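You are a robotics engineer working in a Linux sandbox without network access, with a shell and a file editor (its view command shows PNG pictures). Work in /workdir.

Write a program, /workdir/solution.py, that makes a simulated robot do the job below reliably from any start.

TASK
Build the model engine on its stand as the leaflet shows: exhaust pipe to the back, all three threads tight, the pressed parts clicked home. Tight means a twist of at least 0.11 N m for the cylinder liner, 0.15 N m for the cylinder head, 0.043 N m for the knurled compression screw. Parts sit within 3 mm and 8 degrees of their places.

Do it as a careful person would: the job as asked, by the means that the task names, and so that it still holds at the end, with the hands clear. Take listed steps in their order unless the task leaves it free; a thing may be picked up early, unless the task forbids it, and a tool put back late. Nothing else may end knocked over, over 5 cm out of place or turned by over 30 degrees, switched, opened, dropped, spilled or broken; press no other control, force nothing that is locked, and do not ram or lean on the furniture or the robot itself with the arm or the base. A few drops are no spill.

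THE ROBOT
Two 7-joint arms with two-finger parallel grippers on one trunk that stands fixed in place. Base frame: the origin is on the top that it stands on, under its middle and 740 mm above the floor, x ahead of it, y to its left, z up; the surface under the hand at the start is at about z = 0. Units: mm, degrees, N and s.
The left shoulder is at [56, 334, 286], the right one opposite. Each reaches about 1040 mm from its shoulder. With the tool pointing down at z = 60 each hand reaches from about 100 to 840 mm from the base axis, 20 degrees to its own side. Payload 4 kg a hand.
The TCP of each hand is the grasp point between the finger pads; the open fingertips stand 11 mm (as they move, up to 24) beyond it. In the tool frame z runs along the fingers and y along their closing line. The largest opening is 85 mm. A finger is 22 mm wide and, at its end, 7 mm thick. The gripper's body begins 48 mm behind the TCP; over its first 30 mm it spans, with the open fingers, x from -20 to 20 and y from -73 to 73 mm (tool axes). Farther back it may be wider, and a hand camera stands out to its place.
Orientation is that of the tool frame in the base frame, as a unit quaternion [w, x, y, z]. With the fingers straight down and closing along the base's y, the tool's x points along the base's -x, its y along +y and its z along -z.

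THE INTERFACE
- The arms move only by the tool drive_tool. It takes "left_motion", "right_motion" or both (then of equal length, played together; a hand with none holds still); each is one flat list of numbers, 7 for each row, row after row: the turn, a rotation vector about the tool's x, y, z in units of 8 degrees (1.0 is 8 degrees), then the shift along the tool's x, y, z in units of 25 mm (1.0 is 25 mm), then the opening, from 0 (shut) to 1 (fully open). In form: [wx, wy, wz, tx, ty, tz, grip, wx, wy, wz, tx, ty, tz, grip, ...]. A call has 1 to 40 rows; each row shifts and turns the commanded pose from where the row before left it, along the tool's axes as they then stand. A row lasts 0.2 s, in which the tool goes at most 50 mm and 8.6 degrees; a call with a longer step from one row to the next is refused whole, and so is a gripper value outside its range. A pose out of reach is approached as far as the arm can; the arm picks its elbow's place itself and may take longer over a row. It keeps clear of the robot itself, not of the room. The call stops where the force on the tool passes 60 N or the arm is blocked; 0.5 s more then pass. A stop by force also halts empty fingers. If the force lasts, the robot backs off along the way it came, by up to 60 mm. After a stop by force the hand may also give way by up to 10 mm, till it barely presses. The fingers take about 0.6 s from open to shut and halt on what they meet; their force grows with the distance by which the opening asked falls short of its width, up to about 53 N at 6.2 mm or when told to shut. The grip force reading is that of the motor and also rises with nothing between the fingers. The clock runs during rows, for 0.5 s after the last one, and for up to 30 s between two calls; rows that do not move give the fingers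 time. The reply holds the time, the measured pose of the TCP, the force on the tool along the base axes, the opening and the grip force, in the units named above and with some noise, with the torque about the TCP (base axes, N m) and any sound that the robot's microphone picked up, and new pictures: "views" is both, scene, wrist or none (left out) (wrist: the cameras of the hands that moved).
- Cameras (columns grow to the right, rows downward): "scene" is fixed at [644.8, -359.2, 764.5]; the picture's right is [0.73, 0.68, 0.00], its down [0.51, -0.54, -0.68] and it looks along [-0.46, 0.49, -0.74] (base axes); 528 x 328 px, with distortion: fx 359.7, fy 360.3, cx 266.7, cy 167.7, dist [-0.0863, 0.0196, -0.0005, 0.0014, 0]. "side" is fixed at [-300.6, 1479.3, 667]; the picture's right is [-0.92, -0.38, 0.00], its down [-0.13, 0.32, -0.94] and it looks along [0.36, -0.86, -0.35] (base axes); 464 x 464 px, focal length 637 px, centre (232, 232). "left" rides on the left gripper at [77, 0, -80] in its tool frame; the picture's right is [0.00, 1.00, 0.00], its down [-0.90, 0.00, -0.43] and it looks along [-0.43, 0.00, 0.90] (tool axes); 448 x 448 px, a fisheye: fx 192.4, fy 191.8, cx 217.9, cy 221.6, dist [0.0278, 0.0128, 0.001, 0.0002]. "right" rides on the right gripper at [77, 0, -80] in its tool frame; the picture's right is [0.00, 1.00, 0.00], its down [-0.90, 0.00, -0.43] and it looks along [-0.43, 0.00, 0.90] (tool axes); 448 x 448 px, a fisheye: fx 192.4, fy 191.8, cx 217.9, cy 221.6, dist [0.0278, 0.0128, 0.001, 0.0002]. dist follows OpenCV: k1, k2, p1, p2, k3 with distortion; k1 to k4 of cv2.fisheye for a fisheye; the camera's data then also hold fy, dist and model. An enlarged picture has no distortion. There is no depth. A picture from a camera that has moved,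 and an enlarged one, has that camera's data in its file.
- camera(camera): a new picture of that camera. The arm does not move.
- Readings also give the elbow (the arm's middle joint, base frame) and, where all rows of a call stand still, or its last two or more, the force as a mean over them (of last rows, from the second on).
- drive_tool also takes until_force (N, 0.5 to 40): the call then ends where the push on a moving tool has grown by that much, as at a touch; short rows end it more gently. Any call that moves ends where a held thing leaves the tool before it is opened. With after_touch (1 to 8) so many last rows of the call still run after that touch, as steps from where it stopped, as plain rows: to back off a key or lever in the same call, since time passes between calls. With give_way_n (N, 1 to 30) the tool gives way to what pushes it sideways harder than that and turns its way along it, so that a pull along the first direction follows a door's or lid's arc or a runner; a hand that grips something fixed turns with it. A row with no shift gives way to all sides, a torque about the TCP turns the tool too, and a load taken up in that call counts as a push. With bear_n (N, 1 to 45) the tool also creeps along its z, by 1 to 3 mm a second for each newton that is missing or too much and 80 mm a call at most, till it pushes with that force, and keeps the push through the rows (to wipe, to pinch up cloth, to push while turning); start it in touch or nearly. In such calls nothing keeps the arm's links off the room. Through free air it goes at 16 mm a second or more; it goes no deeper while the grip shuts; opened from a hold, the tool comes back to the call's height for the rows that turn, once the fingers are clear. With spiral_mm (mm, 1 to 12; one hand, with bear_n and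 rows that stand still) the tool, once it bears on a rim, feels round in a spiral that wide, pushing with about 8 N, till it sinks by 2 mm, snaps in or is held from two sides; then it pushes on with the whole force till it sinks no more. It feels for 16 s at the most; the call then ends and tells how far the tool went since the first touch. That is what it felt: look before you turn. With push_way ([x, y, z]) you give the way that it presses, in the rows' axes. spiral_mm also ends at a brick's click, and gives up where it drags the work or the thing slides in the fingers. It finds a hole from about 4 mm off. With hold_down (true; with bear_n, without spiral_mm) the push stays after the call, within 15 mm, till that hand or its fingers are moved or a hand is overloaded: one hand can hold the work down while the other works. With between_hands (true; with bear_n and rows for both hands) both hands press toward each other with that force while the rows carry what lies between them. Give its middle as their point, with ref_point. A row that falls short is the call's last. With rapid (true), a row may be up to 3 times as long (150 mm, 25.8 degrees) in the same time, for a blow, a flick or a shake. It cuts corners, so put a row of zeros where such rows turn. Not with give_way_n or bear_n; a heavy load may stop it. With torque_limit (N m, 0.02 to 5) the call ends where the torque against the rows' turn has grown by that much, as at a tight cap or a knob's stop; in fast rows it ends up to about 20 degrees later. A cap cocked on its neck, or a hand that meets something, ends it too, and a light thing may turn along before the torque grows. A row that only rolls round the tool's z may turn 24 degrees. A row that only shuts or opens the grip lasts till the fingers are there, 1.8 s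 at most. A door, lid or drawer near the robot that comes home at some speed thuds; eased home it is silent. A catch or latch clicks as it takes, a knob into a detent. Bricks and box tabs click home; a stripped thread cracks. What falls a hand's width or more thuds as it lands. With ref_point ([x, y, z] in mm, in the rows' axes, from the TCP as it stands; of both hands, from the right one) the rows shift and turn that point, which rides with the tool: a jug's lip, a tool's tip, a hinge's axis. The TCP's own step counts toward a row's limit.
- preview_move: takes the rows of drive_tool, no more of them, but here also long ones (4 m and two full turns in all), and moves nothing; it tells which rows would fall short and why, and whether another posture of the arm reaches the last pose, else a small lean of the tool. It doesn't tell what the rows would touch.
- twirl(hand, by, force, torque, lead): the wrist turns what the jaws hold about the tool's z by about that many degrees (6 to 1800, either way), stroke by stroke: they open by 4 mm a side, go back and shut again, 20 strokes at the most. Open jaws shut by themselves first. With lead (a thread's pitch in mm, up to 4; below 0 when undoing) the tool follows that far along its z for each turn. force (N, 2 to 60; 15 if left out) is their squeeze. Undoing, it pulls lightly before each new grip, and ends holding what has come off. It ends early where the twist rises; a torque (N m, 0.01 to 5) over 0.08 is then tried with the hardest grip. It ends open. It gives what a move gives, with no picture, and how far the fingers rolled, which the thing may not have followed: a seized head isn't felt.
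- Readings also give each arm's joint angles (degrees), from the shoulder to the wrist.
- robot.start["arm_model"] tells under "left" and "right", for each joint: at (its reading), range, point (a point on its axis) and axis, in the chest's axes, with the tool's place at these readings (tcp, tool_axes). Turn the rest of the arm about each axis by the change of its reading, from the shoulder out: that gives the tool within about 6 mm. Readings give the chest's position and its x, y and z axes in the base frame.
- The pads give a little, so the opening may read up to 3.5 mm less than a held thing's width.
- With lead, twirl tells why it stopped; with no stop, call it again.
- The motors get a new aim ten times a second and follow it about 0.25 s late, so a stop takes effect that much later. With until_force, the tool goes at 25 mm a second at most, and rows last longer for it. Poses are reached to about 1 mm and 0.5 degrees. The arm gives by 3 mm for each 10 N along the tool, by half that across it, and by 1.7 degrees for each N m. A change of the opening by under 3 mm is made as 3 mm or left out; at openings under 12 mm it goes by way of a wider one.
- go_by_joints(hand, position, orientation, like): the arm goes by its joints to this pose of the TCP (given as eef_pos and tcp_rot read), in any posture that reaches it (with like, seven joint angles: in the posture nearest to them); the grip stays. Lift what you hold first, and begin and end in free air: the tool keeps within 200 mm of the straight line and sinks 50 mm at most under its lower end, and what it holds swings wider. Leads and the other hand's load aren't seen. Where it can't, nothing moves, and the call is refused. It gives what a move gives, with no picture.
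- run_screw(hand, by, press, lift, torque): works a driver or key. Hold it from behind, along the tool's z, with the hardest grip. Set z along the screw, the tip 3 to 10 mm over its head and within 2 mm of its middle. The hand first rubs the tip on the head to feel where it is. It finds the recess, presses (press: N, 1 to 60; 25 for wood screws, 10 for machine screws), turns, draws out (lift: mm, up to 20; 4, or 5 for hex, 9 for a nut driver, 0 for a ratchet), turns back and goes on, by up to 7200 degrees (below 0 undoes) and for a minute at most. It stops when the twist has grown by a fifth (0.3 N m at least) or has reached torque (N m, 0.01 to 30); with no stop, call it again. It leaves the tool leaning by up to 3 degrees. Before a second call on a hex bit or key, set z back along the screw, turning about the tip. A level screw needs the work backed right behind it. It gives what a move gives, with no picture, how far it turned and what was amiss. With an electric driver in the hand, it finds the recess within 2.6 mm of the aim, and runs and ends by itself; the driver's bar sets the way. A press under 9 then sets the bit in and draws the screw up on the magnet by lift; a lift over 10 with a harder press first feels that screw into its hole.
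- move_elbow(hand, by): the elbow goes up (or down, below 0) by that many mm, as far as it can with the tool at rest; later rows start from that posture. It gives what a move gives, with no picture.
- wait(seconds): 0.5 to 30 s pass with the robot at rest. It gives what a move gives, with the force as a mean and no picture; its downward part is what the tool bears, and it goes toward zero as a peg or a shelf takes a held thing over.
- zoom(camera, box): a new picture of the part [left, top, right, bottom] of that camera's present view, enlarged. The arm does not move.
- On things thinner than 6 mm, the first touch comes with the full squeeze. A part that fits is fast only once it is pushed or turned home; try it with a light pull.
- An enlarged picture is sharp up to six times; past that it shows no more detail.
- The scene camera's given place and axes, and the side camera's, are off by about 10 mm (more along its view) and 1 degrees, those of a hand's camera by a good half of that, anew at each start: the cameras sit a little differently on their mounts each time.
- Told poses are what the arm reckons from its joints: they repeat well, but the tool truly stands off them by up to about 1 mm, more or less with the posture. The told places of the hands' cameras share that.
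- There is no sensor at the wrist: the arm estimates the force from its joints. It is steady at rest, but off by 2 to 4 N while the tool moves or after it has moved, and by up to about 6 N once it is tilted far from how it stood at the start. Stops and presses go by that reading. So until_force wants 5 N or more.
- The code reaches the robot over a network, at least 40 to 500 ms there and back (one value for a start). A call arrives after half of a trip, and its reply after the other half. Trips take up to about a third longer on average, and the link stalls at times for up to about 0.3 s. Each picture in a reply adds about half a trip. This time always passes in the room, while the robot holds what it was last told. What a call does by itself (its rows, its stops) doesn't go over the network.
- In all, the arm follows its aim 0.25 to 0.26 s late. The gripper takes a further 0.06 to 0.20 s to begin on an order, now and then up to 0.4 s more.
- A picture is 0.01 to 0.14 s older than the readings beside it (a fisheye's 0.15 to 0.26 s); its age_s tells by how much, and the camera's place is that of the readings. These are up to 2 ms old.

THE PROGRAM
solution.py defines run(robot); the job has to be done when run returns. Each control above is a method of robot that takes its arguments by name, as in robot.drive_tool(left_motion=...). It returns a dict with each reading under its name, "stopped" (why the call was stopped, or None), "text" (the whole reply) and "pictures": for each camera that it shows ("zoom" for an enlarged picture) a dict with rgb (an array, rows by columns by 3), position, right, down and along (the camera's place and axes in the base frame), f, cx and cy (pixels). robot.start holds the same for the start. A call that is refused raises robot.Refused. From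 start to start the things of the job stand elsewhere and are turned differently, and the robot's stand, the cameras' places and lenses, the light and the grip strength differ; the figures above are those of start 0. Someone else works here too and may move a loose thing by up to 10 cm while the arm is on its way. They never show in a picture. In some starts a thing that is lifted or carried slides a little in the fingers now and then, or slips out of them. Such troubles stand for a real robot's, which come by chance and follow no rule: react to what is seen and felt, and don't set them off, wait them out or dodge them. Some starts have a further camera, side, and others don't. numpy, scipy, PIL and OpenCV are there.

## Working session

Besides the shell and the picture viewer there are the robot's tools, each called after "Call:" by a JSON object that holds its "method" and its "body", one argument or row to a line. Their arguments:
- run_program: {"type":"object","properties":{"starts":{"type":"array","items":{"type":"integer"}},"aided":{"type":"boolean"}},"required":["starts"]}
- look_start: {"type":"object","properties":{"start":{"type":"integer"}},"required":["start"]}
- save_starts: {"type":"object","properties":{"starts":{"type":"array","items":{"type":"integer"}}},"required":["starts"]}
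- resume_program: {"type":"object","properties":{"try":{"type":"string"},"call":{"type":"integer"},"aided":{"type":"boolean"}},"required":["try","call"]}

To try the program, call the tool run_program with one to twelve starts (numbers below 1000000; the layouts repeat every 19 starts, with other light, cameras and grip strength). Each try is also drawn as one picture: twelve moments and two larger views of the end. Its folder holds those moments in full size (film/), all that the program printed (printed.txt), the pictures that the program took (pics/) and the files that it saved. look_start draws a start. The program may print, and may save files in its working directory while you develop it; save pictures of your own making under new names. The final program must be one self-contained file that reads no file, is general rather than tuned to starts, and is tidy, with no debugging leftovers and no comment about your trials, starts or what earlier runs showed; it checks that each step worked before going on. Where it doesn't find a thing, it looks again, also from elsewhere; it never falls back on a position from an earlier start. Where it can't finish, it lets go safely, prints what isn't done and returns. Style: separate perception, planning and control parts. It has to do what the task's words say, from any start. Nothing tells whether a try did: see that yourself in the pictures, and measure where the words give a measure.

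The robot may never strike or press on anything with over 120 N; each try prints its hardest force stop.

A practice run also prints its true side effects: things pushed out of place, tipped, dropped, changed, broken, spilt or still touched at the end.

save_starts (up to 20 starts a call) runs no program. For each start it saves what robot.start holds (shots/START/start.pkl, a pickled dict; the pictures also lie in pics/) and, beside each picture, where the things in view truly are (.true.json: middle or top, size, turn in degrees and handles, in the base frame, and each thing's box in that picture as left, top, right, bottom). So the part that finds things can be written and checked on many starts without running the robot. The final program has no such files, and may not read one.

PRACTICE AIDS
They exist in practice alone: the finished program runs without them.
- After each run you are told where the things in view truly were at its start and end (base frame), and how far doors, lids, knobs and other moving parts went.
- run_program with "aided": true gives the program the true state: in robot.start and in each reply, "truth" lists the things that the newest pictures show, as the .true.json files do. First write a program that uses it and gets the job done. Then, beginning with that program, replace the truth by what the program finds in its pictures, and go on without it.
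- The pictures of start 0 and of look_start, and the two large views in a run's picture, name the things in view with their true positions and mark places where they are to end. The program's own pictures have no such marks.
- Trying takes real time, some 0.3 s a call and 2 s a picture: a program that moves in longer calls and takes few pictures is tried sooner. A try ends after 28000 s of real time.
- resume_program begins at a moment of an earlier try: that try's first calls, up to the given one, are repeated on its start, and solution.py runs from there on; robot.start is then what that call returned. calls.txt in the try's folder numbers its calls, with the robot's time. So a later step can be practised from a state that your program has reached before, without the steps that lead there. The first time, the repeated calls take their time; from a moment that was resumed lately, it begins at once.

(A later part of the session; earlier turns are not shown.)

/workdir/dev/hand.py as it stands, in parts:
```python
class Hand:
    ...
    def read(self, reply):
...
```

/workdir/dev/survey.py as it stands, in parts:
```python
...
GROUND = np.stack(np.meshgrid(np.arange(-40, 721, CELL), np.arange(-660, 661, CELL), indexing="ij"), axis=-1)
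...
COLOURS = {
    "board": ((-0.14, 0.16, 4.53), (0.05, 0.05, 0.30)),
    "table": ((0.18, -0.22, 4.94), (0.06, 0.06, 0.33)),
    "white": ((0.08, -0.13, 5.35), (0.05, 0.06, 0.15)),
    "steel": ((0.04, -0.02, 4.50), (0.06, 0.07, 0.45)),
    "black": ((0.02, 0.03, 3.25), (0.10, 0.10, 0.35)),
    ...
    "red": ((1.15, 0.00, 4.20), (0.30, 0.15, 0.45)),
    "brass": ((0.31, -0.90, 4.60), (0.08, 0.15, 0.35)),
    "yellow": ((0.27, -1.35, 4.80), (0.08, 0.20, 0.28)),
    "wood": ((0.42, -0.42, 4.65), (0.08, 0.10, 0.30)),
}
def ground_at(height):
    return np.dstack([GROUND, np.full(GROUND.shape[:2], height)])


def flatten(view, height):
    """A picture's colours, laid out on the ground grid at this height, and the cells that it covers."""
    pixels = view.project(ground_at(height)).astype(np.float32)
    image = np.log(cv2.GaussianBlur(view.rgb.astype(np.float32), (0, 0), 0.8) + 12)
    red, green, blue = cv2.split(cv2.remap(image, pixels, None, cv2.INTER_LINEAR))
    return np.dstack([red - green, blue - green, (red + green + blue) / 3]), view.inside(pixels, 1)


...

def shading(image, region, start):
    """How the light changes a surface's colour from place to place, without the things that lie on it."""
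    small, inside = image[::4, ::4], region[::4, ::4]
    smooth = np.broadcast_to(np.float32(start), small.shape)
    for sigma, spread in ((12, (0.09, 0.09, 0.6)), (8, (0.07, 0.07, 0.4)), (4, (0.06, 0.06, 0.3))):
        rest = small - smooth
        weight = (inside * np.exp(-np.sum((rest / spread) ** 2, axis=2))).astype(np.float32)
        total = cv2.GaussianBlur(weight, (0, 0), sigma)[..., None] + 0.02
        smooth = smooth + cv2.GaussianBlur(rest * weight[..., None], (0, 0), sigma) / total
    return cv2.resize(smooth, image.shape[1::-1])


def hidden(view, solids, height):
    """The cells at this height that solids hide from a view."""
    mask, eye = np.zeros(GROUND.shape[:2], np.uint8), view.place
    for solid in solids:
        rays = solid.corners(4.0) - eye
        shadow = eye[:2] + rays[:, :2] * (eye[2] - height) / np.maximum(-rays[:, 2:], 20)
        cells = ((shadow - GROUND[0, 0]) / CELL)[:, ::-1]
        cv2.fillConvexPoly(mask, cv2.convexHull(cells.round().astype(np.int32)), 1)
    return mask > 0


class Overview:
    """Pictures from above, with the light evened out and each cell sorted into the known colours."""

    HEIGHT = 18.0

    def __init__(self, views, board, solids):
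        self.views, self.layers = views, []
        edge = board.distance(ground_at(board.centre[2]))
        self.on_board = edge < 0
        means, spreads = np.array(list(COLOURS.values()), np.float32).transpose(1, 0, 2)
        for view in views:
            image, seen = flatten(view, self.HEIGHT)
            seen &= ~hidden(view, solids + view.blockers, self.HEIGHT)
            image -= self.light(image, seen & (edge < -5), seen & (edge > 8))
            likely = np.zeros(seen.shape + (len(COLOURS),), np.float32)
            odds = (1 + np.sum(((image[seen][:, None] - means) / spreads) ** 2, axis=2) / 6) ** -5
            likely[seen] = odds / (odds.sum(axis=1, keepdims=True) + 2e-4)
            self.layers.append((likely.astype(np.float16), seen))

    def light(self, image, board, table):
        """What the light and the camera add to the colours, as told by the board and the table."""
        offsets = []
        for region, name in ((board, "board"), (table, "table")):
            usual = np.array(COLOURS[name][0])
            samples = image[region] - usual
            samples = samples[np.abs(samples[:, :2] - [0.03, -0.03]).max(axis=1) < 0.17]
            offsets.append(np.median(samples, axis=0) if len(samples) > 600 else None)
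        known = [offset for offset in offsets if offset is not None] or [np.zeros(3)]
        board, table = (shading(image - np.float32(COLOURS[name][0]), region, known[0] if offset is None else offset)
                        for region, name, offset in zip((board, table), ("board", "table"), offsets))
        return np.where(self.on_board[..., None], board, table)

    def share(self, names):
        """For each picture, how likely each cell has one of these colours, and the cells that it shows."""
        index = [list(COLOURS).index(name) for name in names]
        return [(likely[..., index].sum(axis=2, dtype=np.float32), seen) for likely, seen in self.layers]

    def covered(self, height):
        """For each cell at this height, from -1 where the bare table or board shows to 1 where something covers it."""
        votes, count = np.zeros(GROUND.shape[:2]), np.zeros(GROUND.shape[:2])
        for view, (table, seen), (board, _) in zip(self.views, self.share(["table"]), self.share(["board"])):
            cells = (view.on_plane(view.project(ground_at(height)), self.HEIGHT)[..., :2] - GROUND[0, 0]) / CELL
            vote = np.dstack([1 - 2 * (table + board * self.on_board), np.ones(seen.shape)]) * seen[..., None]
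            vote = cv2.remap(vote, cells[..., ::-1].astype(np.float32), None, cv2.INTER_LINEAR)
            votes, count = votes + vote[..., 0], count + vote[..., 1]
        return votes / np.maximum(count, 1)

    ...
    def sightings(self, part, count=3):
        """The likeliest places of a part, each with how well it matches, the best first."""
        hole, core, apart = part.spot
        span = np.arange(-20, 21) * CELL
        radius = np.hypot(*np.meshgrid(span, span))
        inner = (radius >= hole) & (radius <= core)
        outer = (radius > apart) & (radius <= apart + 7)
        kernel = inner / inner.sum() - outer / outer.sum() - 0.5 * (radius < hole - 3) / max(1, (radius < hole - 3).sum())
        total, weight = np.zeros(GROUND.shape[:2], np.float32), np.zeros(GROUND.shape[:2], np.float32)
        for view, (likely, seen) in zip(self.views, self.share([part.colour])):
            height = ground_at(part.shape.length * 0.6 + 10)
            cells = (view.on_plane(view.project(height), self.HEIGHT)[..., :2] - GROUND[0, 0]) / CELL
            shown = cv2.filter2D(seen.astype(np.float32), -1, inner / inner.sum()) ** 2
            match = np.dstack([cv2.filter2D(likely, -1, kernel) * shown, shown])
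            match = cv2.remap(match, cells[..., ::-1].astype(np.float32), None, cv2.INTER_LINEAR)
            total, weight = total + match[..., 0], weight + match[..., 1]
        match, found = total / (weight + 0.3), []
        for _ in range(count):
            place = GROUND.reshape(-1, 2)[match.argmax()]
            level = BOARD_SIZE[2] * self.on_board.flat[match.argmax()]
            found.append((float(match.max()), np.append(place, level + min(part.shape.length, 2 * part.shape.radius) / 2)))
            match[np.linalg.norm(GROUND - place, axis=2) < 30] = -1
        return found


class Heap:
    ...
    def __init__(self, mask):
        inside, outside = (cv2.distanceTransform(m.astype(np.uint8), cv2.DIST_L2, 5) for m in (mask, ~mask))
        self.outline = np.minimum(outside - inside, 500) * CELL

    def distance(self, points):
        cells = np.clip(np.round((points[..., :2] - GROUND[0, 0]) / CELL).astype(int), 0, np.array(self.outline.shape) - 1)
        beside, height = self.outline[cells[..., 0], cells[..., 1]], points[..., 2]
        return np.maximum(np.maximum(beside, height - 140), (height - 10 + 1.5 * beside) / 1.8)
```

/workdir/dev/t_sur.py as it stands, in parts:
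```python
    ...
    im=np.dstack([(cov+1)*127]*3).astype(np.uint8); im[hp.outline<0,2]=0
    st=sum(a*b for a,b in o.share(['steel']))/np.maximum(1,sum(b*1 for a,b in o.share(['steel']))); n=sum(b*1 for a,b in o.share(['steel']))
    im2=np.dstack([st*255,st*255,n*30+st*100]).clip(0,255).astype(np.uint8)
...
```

View /tmp/v.png

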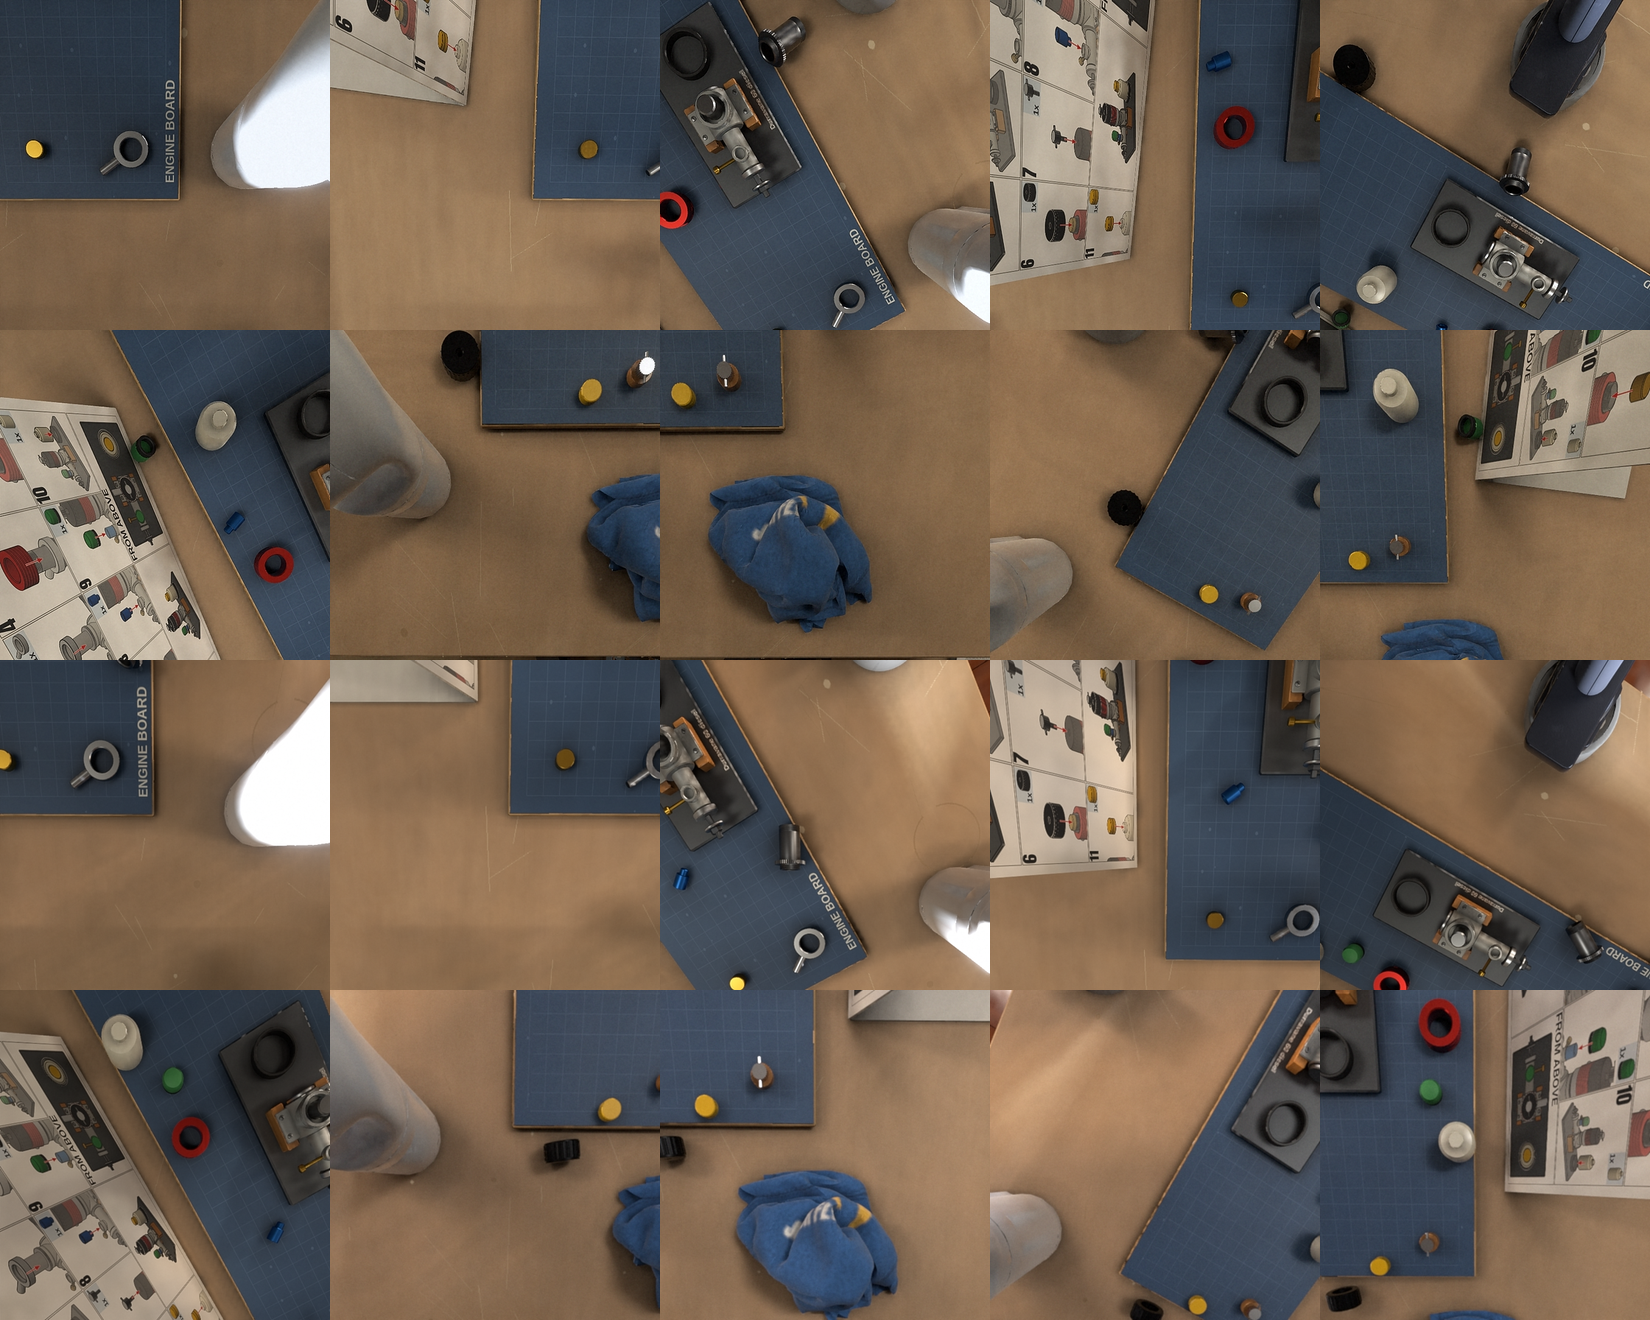

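```bash
cd /workdir/dev; python3 - <<'EOF'
s=open('survey.py').read()
a=s.index('def shading'); b=s.index('def hidden')
s=s[:a]+'''def colour_cast(samples, start):
    """The commonest hue among the samples near a first guess."""
    for spread in (0.1, 0.06, 0.04, 0.04):
        weight = np.exp(-np.sum((samples[:, :2] - start) ** 2, axis=1) / spread ** 2)
        start = (weight @ samples[:, :2] + start) / (weight.sum() + 1)
    return start


def shading(brightness, bare, level):
    """How brightly a surface is lit from place to place, as told by its bare cells."""
    small, bare = brightness[::4, ::4], bare[::4, ::4]
    smooth = np.full(small.shape, level, np.float32)
    for sigma, spread in ((12, 0.6), (8, 0.4), (4, 0.3)):
        weight = bare * np.exp(-((small - smooth) / spread) ** 2)
        smooth += cv2.GaussianBlur((small - smooth) * weight, (0, 0), sigma) / (cv2.GaussianBlur(weight, (0, 0), sigma) + 0.02)
    return cv2.resize(smooth, brightness.shape[::-1])


'''+s[b:]
a=s.index('    def __init__(self, views, board, solids)'); b=s.index('    def share')
s=s[:a]+'''    def __init__(self, views, board, solids):
        self.views, self.layers = views, []
        edge = board.distance(ground_at(board.centre[2]))
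        self.on_board = edge < 0
        surfaces = {"board": edge < -5, "table": edge > 8}
        flat = [flatten(view, self.HEIGHT) for view in views]
        casts = {}
        for hand in {view.hand for view in views}:
            cast = np.zeros(2)
            for name, region in surfaces.items():
                samples = [image[seen & region][::7] for view, (image, seen) in zip(views, flat) if view.hand is hand]
                casts[hand, name] = cast = colour_cast(np.vstack(samples) - COLOURS[name][0], cast)
        for view, (image, seen) in zip(views, flat):
            seen &= ~hidden(view, solids + view.blockers, self.HEIGHT)
            image -= self.light(image, {name: (seen & region, casts[view.hand, name]) for name, region in surfaces.items()})
            self.layers.append((colour_shares(image[seen]), seen))

    def light(self, image, surfaces):
        """What the light and the camera add to the colours, as told by the bare board and table."""
        bare, brightness = {}, {}
        for name, (region, cast) in surfaces.items():
            rest = image - np.float32(COLOURS[name][0])
            bare[name], brightness[name] = region & (np.linalg.norm(rest[..., :2] - cast, axis=2) < 0.09), rest[..., 2]
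        level = np.median(np.concatenate([brightness[name][bare[name]] for name in surfaces] + [[0.0]]))
        board, table = (np.dstack([np.broadcast_to(cast, GROUND.shape), shading(brightness[name], bare[name], level)])
                        for name, (_, cast) in surfaces.items())
        return np.where(self.on_board[..., None], board, table)

    def share(self, name):
        """For each picture, how likely each cell has this colour, and the cells that it shows."""
        for shares, seen in self.layers:
            likely = np.zeros(seen.shape, np.float32)
            likely[seen] = shares[:, list(COLOURS).index(name)]
            yield likely, seen

'''+s[s.index('    def covered'):]
s=s.replace('self.share(["table"]), self.share(["board"])','self.share("table"), self.share("board")').replace('self.share([part.colour])','self.share(part.colour)')
s=s.replace('class Overview:','''def colour_shares(samples):
    """For each sample, how likely it has each of the known colours."""
    means, spreads = np.array(list(COLOURS.values()), np.float32).transpose(1, 0, 2)
    odds = (1 + np.sum(((samples[:, None] - means) / spreads) ** 2, axis=2) / 6) ** -5
    return odds / (odds.sum(axis=1, keepdims=True) + 2e-4)


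class Overview:''')
s=s.replace('"table": ((0.18, -0.22, 4.94), (0.06, 0.06, 0.33))','"table": ((0.22, -0.28, 4.96), (0.05, 0.05, 0.35))').replace('"brass": ((0.31, -0.90, 4.60), (0.08, 0.15, 0.35))','"brass": ((0.28, -0.90, 4.70), (0.10, 0.15, 0.45))').replace('"wood": ((0.42, -0.42, 4.65), (0.08, 0.10, 0.30))','"wood": ((0.45, -0.45, 4.55), (0.08, 0.10, 0.35))')
open('survey.py','w').write(s)
s=open('t_sur.py').read()
s=s.replace("st=sum(a*b for a,b in o.share(['steel']))/np.maximum(1,sum(b*1 for a,b in o.share(['steel']))); n=sum(b*1 for a,b in o.share(['steel']))","n=sum(b*1 for a,b in o.share('steel')); st=sum(a*b for a,b in o.share('steel'))/np.maximum(1,n)")
open('t_sur.py','w').write(s)
EOF
rm /tmp/v2.png; python3 t_sur.py
```

```text
025_start19 [1. 0.] [ 1. -1.] -0.5 leaf [ 2.66 -0.03] 0.5 3.8s
    line 6 0.67/0.58  ring 4 0.49/0.24  jack 1 0.64/0.12  pist 2 0.84/0.51  head 5 0.88/0.35  scre! 325 0.59/0.65  vent 0 0.85/0.56  filt 8 0.27/0.02  tank 3 0.78/0.07  cap 1 0.52/0.05  
025_start21 [-1.  0.] [ 1. -1.] 0.5 leaf [-0.01 -1.35] 0.0 3.8s
    line 6 0.69/0.61  ring 1 0.46/0.23  jack 3 0.63/0.17  pist 0 0.85/0.66  head 10 0.52/0.38  scre!! 513 0.58/0.64  vent 3 0.86/0.62  filt 2 0.91/0.01  tank 5 0.78/0.42  cap 1 0.87/0.06  
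025_start25 [-1. -2.] [-1.  1.] 0.5 leaf [ 0.91 -0.58] 0.0 3.9s
    line 2 0.69/0.56  ring 4 0.26/0.19  jack 3 0.68/0.12  pist 3 0.80/0.46  head 6 0.82/0.25  scre!! 339 0.56/0.65  vent 0 0.90/0.60  filt 0 0.87/0.02  tank 4 0.67/0.09  cap 2 0.48/0.04  
025_start35 [1. 0.] [1. 1.] 0.0 leaf [0. 0.] 0.0 3.9s
    line 2 0.74/0.55  ring 1 0.38/0.14  jack 4 0.59/0.13  pist 0 0.84/0.61  head 4 0.59/0.32  scre!! 554 0.53/0.66  vent 1 0.90/0.59  filt 1 0.91/0.02  tank 4 0.83/0.37  cap 1 0.65/0.05  
025_start37 [-1.  0.] [1. 1.] -0.5 leaf [ 1.01 -0.12] -0.5 3.6s
    line 3 0.78/0.53  ring 1 0.35/0.14  jack 1 0.59/0.13  pist 3 0.69/0.61  head 4 0.84/0.35  scre! 373 0.60/0.64  vent 3 0.85/0.60  filt 2 0.75/0.04  tank 4 0.76/0.11  cap 3 0.45/0.03  
```

```bash
cd /workdir; ls; ls dev; wc -l dev/*.py; cat dev/build.sh
```

```text
dev
pics
runs
shots
solution.py
start0
a_geom.py
base0.py
build.sh
devlib.py
fits.pkl
grip.py
hand.py
hist.py
kin.py
loadlog.py
m_parts.py
m_stand.py
m_stand2.py
mont.py
mounts_cam.pkl
mounts_tool.pkl
off.py
parts.py
plan.py
plan2.py
rec.py
scene.py
shape.py
shapes0.py
shapes1.py
shapes1a.py
simple.py
space.py
survey.py
t0.py
t1.py
t2.py
t_cal.py
t_collect.py
t_fit.py
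t_over.py
t_show.py
t_sur.py
view.py
work.py
    64 dev/a_geom.py
    51 dev/base0.py
    27 dev/devlib.py
   185 dev/grip.py
   138 dev/hand.py
    11 dev/hist.py
    76 dev/kin.py
    16 dev/loadlog.py
    56 dev/m_parts.py
    30 dev/m_stand.py
    45 dev/m_stand2.py
    14 dev/mont.py
    34 dev/off.py
   113 dev/parts.py
   112 dev/plan.py
    28 dev/plan2.py
    66 dev/rec.py
    49 dev/scene.py
   197 dev/shape.py
    12 dev/shapes0.py
     0 dev/shapes1.py
     0 dev/shapes1a.py
    53 dev/simple.py
    86 dev/space.py
   239 dev/survey.py
    19 dev/t0.py
    24 dev/t1.py
    15 dev/t2.py
     9 dev/t_cal.py
    51 dev/t_collect.py
    18 dev/t_fit.py
    12 dev/t_over.py
    14 dev/t_show.py
    33 dev/t_sur.py
   145 dev/view.py
   210 dev/work.py
  2252 total
cd /workdir/dev; cat a_geom.py kin.py space.py view.py shape.py parts.py scene.py plan.py plan2.py grip.py hand.py work.py rec.py $@ > ../solution.py; python3 -m pyflakes ../solution.py 2>/dev/null | head; python3 -c "import ast;ast.parse(open('../solution.py').read())"
```

```bash
cd /workdir/dev; cat a_geom.py kin.py space.py view.py
```

```text
import copy

import cv2
import numpy as np
from scipy import ndimage
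from scipy.optimize import least_squares
from scipy.spatial.transform import Rotation

# ----------------------------------------------------------------------------
# Geometry (mm, degrees)
# ----------------------------------------------------------------------------

X, Y, Z = np.eye(3)
DOWN = np.diag([-1.0, 1.0, -1.0])


def unit(v):
    v = np.asarray(v, float)
    return v / np.maximum(np.linalg.norm(v, axis=-1, keepdims=True), 1e-12)


def turn(axis, degrees):
    return Rotation.from_rotvec(unit(axis) * np.radians(degrees)).as_matrix()


def from_rotvec(v):
    return Rotation.from_rotvec(v).as_matrix()


def to_rotvec(R):
    return Rotation.from_matrix(R).as_rotvec()


def from_quat(q):
    return Rotation.from_quat([q[1], q[2], q[3], q[0]]).as_matrix()


def to_quat(R):
    x, y, z, w = Rotation.from_matrix(R).as_quat()
    return [float(w), float(x), float(y), float(z)]


def angle_between(a, b):
    return float(np.degrees(np.arccos(np.clip(unit(a) @ unit(b), -1, 1))))


def wrap(degrees, period=360.0):
    return (degrees + period / 2) % period - period / 2


def heading(v):
    return float(np.degrees(np.arctan2(v[1], v[0])))


def frame_about(axis):
    """A rotation whose z is the given axis."""
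    z = unit(axis)
    x = unit(np.cross(Y if abs(z[1]) < 0.9 else X, z))
    return np.column_stack([x, np.cross(z, x), z])


def tool_frame(yaw, pitch=0.0):
    """Fingers down; a positive pitch swings them toward the camera's side."""
    return turn(Z, yaw) @ turn(Y, pitch) @ DOWN


class Chain:
    """Forward and inverse kinematics of one arm, for many postures at once."""

    def __init__(self, start, hand):
        model = start["arm_model"][hand]
        axes = np.array(start["chest axes"], float).T
        origin = np.array(start["chest position"], float)
        self.at = np.array(model["at"], float)
        self.low, self.high = np.array(model["range"], float).T
        self.points = np.array(model["point"], float) @ axes.T + origin
        self.axes = unit(np.array(model["axis"], float) @ axes.T)
        self.tcp = axes @ np.array(model["tcp"], float) + origin
        self.rot = axes @ np.array(model["tool_axes"], float).T
        self.base = self.points[0]
        self.spin = np.sign(self.axes[0][2])
        tip = self.forward(np.array([[0.0, 30, 0, 90, 0, 60, 0]]))[0][0] - self.base
        self.zero_heading = heading(tip)

    def forward(self, q):
        n = len(q)
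        R = np.tile(np.eye(3), (n, 1, 1))
        t = np.zeros((n, 3))
        points, axes = np.empty((n, 7, 3)), np.empty((n, 7, 3))
        for i in range(7):
            points[:, i] = R @ self.points[i] + t
            axes[:, i] = R @ self.axes[i]
            R = R @ from_rotvec(np.radians(q[:, i:i + 1] - self.at[i]) * self.axes[i])
            t = points[:, i] - R @ self.points[i]
        return R @ self.tcp + t, R @ self.rot, points, axes

    def refine(self, p, R, q, rounds=8):
        """Newton steps on all joints but the third, which sets the elbow's swing."""
        q = q.copy()
        free = [0, 1, 3, 4, 5, 6]
        for _ in range(rounds):
            tcp, rot, points, axes = self.forward(q)
            error = np.hstack([(p - tcp) / 300, to_rotvec(R @ rot.transpose(0, 2, 1))])
            J = np.concatenate([np.cross(axes, tcp[:, None] - points) / 300, axes], axis=2)[:, free]
            normal = J @ J.transpose(0, 2, 1) + 1e-3 * np.eye(6)
            step = np.linalg.solve(normal, J @ error[:, :, None])[:, :, 0]
            step *= np.minimum(1, 0.6 / (np.abs(step).max(axis=1, keepdims=True) + 1e-9))
            q[:, free] += np.degrees(step)
        return q, np.linalg.norm(error, axis=1) < 0.01

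    def inverse(self, p, R, swing=0.0):
        """Elbow-up postures for tool poses, and whether each was found."""
        n = len(p)
        wrist = p - R[:, :, 2] * np.linalg.norm(self.points[5] - self.tcp)
        reach = wrist - [self.base[0], self.base[1], self.points[1][2]]
        upper = np.linalg.norm(self.points[3] - self.points[1])
        fore = np.linalg.norm(self.points[5] - self.points[3])
        d = np.clip(np.linalg.norm(reach, axis=1), 1.0, upper + fore - 5)
        inner = np.arccos(np.clip((upper ** 2 + fore ** 2 - d ** 2) / (2 * upper * fore), -1, 1))
        lift = np.arccos(np.clip((upper ** 2 + d ** 2 - fore ** 2) / (2 * upper * d), -1, 1))
        q = np.zeros((n, 7))
        q[:, 0] = wrap(self.spin * (np.degrees(np.arctan2(reach[:, 1], reach[:, 0])) - self.zero_heading))
        q[:, 1] = np.degrees(np.arctan2(np.hypot(reach[:, 0], reach[:, 1]), reach[:, 2]) - lift)
        q[:, 2] = swing
        q[:, 3] = 180 - np.degrees(inner)
        q[:, 5] = 1.0
        _, _, _, axes = self.forward(q)
        _, rot, points, _ = self.forward(q * [1, 1, 1, 1, 0, 0, 0])
        along = rot[:, :, 2]
        q[:, 5] = np.degrees(np.arccos(np.clip(np.sum(along * R[:, :, 2], axis=1), -1, 1)))
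        hinge = unit(np.cross(along, R[:, :, 2]))
        q[:, 4] = signed_angle(axes[:, 5], hinge, axes[:, 4])
        _, rot, _, axes = self.forward(q)
        q[:, 6] = signed_angle(rot[:, :, 0], R[:, :, 0], axes[:, 6])
        q, found = self.refine(p, R, q)
        return wrap(q), found


def signed_angle(a, b, about):
    return np.degrees(np.arctan2(np.sum(np.cross(a, b) * about, axis=-1), np.sum(a * b, axis=-1)))


CAMERA_AT = np.array([77.0, 0.0, -80.0])
CAMERA_AXES = np.array([[0, -0.9026, -0.4305], [1, 0, 0], [0, -0.4305, 0.9026]])
FULL_OPENING = 85.0


def fingertip(width):
    """How far the fingertips stand beyond the TCP at this opening."""
    return min(24.0, 11.0 + np.sqrt(57.2 ** 2 - (width / 2 - 4.9) ** 2) - 43.1)


def hand_spheres(width):
    """Rows of x, y, z, radius in the tool frame that cover the hand and its camera."""
    tip, half = fingertip(width), width / 2
    rows = []
    for side in (-1, 1):
        for z in np.arange(tip - 0.5, tip - 38, -6.0):
            for x in (-10.5, -5, 0, 5, 10.5):
                rows += [(x, side * (half + y), z, 0.5) for y in (0.5, 7.0 + max(0, tip - z - 20) / 3)]
        elbow = 62 + width * 0.02
        for x in (-6, 6):
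            rows += [(x, side * (half + 9), tip - 43, 9), (x, side * (half + 21), tip - 43, 9)]
            for t in (0.0, 0.33, 0.66, 1.0):
                rows.append((x * 1.7, side * (half + 8 + t * (5 - half)), (tip - 47) * (1 - t) - 72 * t, 10))
                rows.append((x, side * ((half + 22) * (1 - t) + (elbow - 7) * t), (tip - 45) * (1 - t) - 84 * t, 10))
    rows += [(x, y, -58, 10) for x in (-10, 10) for y in (-22, 0, 22)]
    rows += [(0, 0, -100, 39), (0, 0, -125, 46), (0, 0, -155, 47)]
    rows += [(x, y, z, 15) for x, z in ((55, -104), (78, -92), (85, -103)) for y in (-6, 6)]
    rows += [(58, y, z, 20) for y in (-28, 0, 28) for z in (-138, -158)]
    rows += [(x, y, z, 10) for x in (-40, -56) for y in (-14, 14) for z in (-84, -104)]
    return np.array(rows, float)


def arm_spheres(points):
    """Spheres along the upper arm, forearm and wrist, from joint points (..., 7, 3)."""
    t = np.linspace(0, 1, 7)[:, None]
    links = [points[..., None, a, :] * (1 - t) + points[..., None, b, :] * t for a, b in ((1, 3), (3, 5), (5, 6))]
    return np.concatenate(links, axis=-2)


ARM_RADIUS = 52.0


class Box:
    def __init__(self, centre, size, rot=None):
        self.centre, self.half = np.array(centre, float), np.array(size, float) / 2
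        self.rot = np.eye(3) if rot is None else rot

    def distance(self, points):
        d = np.abs((points - self.centre) @ self.rot) - self.half
        return np.linalg.norm(np.maximum(d, 0), axis=-1) + np.minimum(d.max(axis=-1), 0)

    def corners(self, margin=0.0):
        signs = np.array([[x, y, z] for x in (-1, 1) for y in (-1, 1) for z in (-1, 1)])
        return self.centre + (signs * (self.half + margin)) @ self.rot.T


class Cylinder:
    def __init__(self, start, end, radius):
        start, end = np.array(start, float), np.array(end, float)
        self.centre, self.axis = (start + end) / 2, unit(end - start)
        self.half, self.radius = np.linalg.norm(end - start) / 2, radius

    def distance(self, points):
        v = points - self.centre
        along = v @ self.axis
        a = np.abs(along) - self.half
        r = np.sqrt(np.maximum(np.sum(v * v, axis=-1) - along ** 2, 0)) - self.radius
        return np.hypot(np.maximum(a, 0), np.maximum(r, 0)) + np.minimum(np.maximum(a, r), 0)

    def corners(self, margin=0.0):
        angle = np.radians(np.arange(0, 360, 30))
        around = np.column_stack([np.cos(angle), np.sin(angle), 0 * angle]) @ frame_about(self.axis).T
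        ends = [self.centre + side * (self.half + margin) * self.axis for side in (-1, 1)]
        return np.vstack([end + (self.radius + margin) * around for end in ends])


def distance_to(solids, points):
    """The distance of each point from the nearest solid, as far as that is under 100 mm."""
    nearest = np.full(points.shape[:-1], 100.0)
    low, high = points.reshape(-1, 3).min(axis=0), points.reshape(-1, 3).max(axis=0)
    for solid in solids:
        if solid.distance((low + high) / 2) < np.linalg.norm(high - low) / 2 + 100:
            nearest = np.minimum(nearest, solid.distance(points))
    return nearest


# ----------------------------------------------------------------------------
# Perception: pictures, edges and the fitting of shapes to them
# ----------------------------------------------------------------------------

class View:
    """An enlarged picture with its camera; the hand's mount correction is applied on use."""

    BINS = 8

    def __init__(self, picture, hand):
        self.rgb, self.hand = picture["rgb"], hand
        self.told_place = np.array(picture["position"], float)
        self.told_axes = np.column_stack([picture["right"], picture["down"], picture["along"]])
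        self.f, self.centre = float(picture["f"]), np.array([picture["cx"], picture["cy"]], float) - 0.5
        self.size = np.array(self.rgb.shape[1::-1])
        self.p, self.R, self.width = hand.p.copy(), hand.R.copy(), hand.width
        self.blockers = []
        self._gradient = self._edge_distance = None
        self._support = {}

    def camera(self):
        shift, spin = self.hand.mount
        return self.told_place + self.told_axes @ shift, self.told_axes @ spin

    @property
    def place(self):
        return self.camera()[0]

    def project(self, points):
        place, axes = self.camera()
        v = (points - place) @ axes
        return v[..., :2] / np.maximum(v[..., 2:], 1.0) * self.f + self.centre

    def rays(self, pixels):
        flat = (np.asarray(pixels, float) - self.centre) / self.f
        return np.concatenate([flat, np.ones(flat.shape[:-1] + (1,))], axis=-1) @ self.camera()[1].T

    def on_plane(self, pixels, height):
        rays, place = self.rays(pixels), self.place
        return place + rays * ((height - place[2]) / np.minimum(rays[..., 2:], -1e-3))

    def scale(self, point):
        """Pixels for each millimetre at this point."""
        place, axes = self.camera()
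        return self.f / max((point - place) @ axes[:, 2], 1.0)

    def inside(self, pixels, border=3):
        return ((pixels > border) & (pixels < self.size - 1 - border)).all(axis=-1)

    def gradient(self):
        """The colour gradient's structure tensor, as three planes."""
        if self._gradient is None:
            image = cv2.GaussianBlur(np.log(self.rgb.astype(np.float32) + 22), (0, 0), 1.1)
            gx, gy = (cv2.Sobel(image, cv2.CV_32F, *order, scale=1 / 8) for order in ((1, 0), (0, 1)))
            self._gradient = np.dstack([(gx * gx).sum(2), (gx * gy).sum(2), (gy * gy).sum(2)])
        return self._gradient

    def edge_distance(self):
        """For faint and for clear edges of each direction, the distance to the nearest one."""
        if self._edge_distance is None:
            xx, xy, yy = self.gradient().transpose(2, 0, 1)
            strength = np.sqrt((xx + yy + np.hypot(xx - yy, 2 * xy)) / 2)
            angle = 0.5 * np.arctan2(2 * xy, xx - yy)
            v, u = np.indices(strength.shape, dtype=np.float32)
            du, dv = np.cos(angle), np.sin(angle)
            ridge = np.ones(strength.shape, bool)
            for side in (-1, 1):
                ridge &= strength >= cv2.remap(strength, u + side * du, v + side * dv, cv2.INTER_LINEAR)
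            floor = max(0.014, 3.2 * float(np.median(strength)))
            maps = np.empty((2, self.BINS) + strength.shape, np.float32)
            for level, least in enumerate((floor, max(0.06, 2 * floor))):
                edges = ridge & (strength > least)
                count, labels, stats, _ = cv2.connectedComponentsWithStats(edges.astype(np.uint8))
                edges &= stats[labels, cv2.CC_STAT_AREA] >= 8
                for b in range(self.BINS):
                    near = np.abs(wrap(np.degrees(angle) - b * 180 / self.BINS, 180)) < 21
                    maps[level, b] = cv2.distanceTransform((~(edges & near)).astype(np.uint8), cv2.DIST_L2, 3)
            self._edge_distance = maps
        return self._edge_distance

    def trace(self, points, tangents):
        """Where edge points show: their pixels, their normals and which are in sight."""
        pixels = self.project(points)
        along = self.project(points + 0.1 * tangents) - pixels
        normals = unit(along[:, ::-1] * [1, -1])
        seen = self.inside(pixels)
        if self.blockers and seen.any():
            rays = self.place - points
            steps = points[:, None] + unit(rays)[:, None] * np.arange(2.0, 110, 2.5)[:, None]
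            seen &= distance_to(self.blockers, steps).min(axis=1) > 0
        length = np.linalg.norm(along, axis=1) * 10 / self.scale(points.mean(axis=0))
        return pixels, normals, seen * length

    def lift(self, points, normals):
        """How far each edge point moves along its normal in the picture, for each millimetre in space."""
        place, axes = self.camera()
        v = (points - place) @ axes
        inward = -np.sum(normals * v[:, :2], axis=1) / v[:, 2]
        return np.column_stack([normals, inward]) @ axes.T * (self.f / v[:, 2:])

    def support(self, pixels, normals, offsets, blur):
        """From 0 to 1, how well the picture bears out edges at these pixels, for each offset."""
        level = round(2 * np.log2(blur))
        if level not in self._support:
            faint, clear = np.exp(-0.5 * np.minimum(self.edge_distance() / 2 ** (level / 2), 8) ** 2)
            self._support[level] = 0.6 * faint + 0.4 * clear
        bins = np.round(np.arctan2(normals[:, 1], normals[:, 0]) / np.pi * self.BINS).astype(int) % self.BINS
        u, v = (np.clip(np.round(pixels[:, i]).astype(np.int32) + np.round(offsets[:, i:i + 1]).astype(np.int32),
                        0, self.size[i] - 1) for i in (0, 1))
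        return self._support[level].take((bins * self.size[1] + v) * self.size[0] + u)

    def snap(self, pixels, normals, reach):
        """The likeliest edge along each normal: its pixel and a weight."""
        offsets = np.arange(-np.ceil(2.5 * reach) - 1, np.ceil(2.5 * reach) + 1.1, 1.0)
        samples = (pixels[:, None] + normals[:, None] * offsets[:, None]).astype(np.float32)
        xx, xy, yy = cv2.remap(self.gradient(), samples, None, cv2.INTER_LINEAR).transpose(2, 0, 1)
        nx, ny = normals[:, :1], normals[:, 1:]
        across = np.maximum(xx * nx * nx + 2 * xy * nx * ny + yy * ny * ny, 0)
        g = np.sqrt(across)
        before, here, after = g[:, :-2], g[:, 1:-1], g[:, 2:]
        peak = (here >= before) & (here > after) & (across > 0.75 * (xx + yy))[:, 1:-1] & (here > 0.012)
        weight = here / (here + 0.06)
        best = np.argmax(peak * weight * np.exp(-0.5 * (offsets[1:-1] / reach) ** 2), axis=1)
        pick = np.arange(len(pixels)), best
        fine = 0.5 * (before[pick] - after[pick]) / np.minimum(before[pick] - 2 * here[pick] + after[pick], -1e-9)
        return pixels + normals * (offsets[1:-1][best] + np.clip(fine, -1, 1))[:, None], (peak * weight)[pick]


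def circle(radius, height, centre=(0.0, 0.0), spacing=1.2):
    angle = np.linspace(0, 2 * np.pi, max(12, int(2 * np.pi * radius / spacing)), endpoint=False)
    cos, sin, zero = np.cos(angle), np.sin(angle), np.zeros(len(angle))
    return np.column_stack([centre[0] + radius * cos, centre[1] + radius * sin, zero + height]), \
        np.column_stack([-sin, cos, zero])


def segment(a, b, spacing=1.2):
    a, b = np.array(a, float), np.array(b, float)
    count = max(1, int(round(np.linalg.norm(b - a) / spacing)))
    return a + (np.arange(count)[:, None] + 0.5) / count * (b - a), np.tile(unit(b - a), (count, 1))


def joined(pieces):
    return np.vstack([piece[0] for piece in pieces]), np.vstack([piece[1] for piece in pieces])
```

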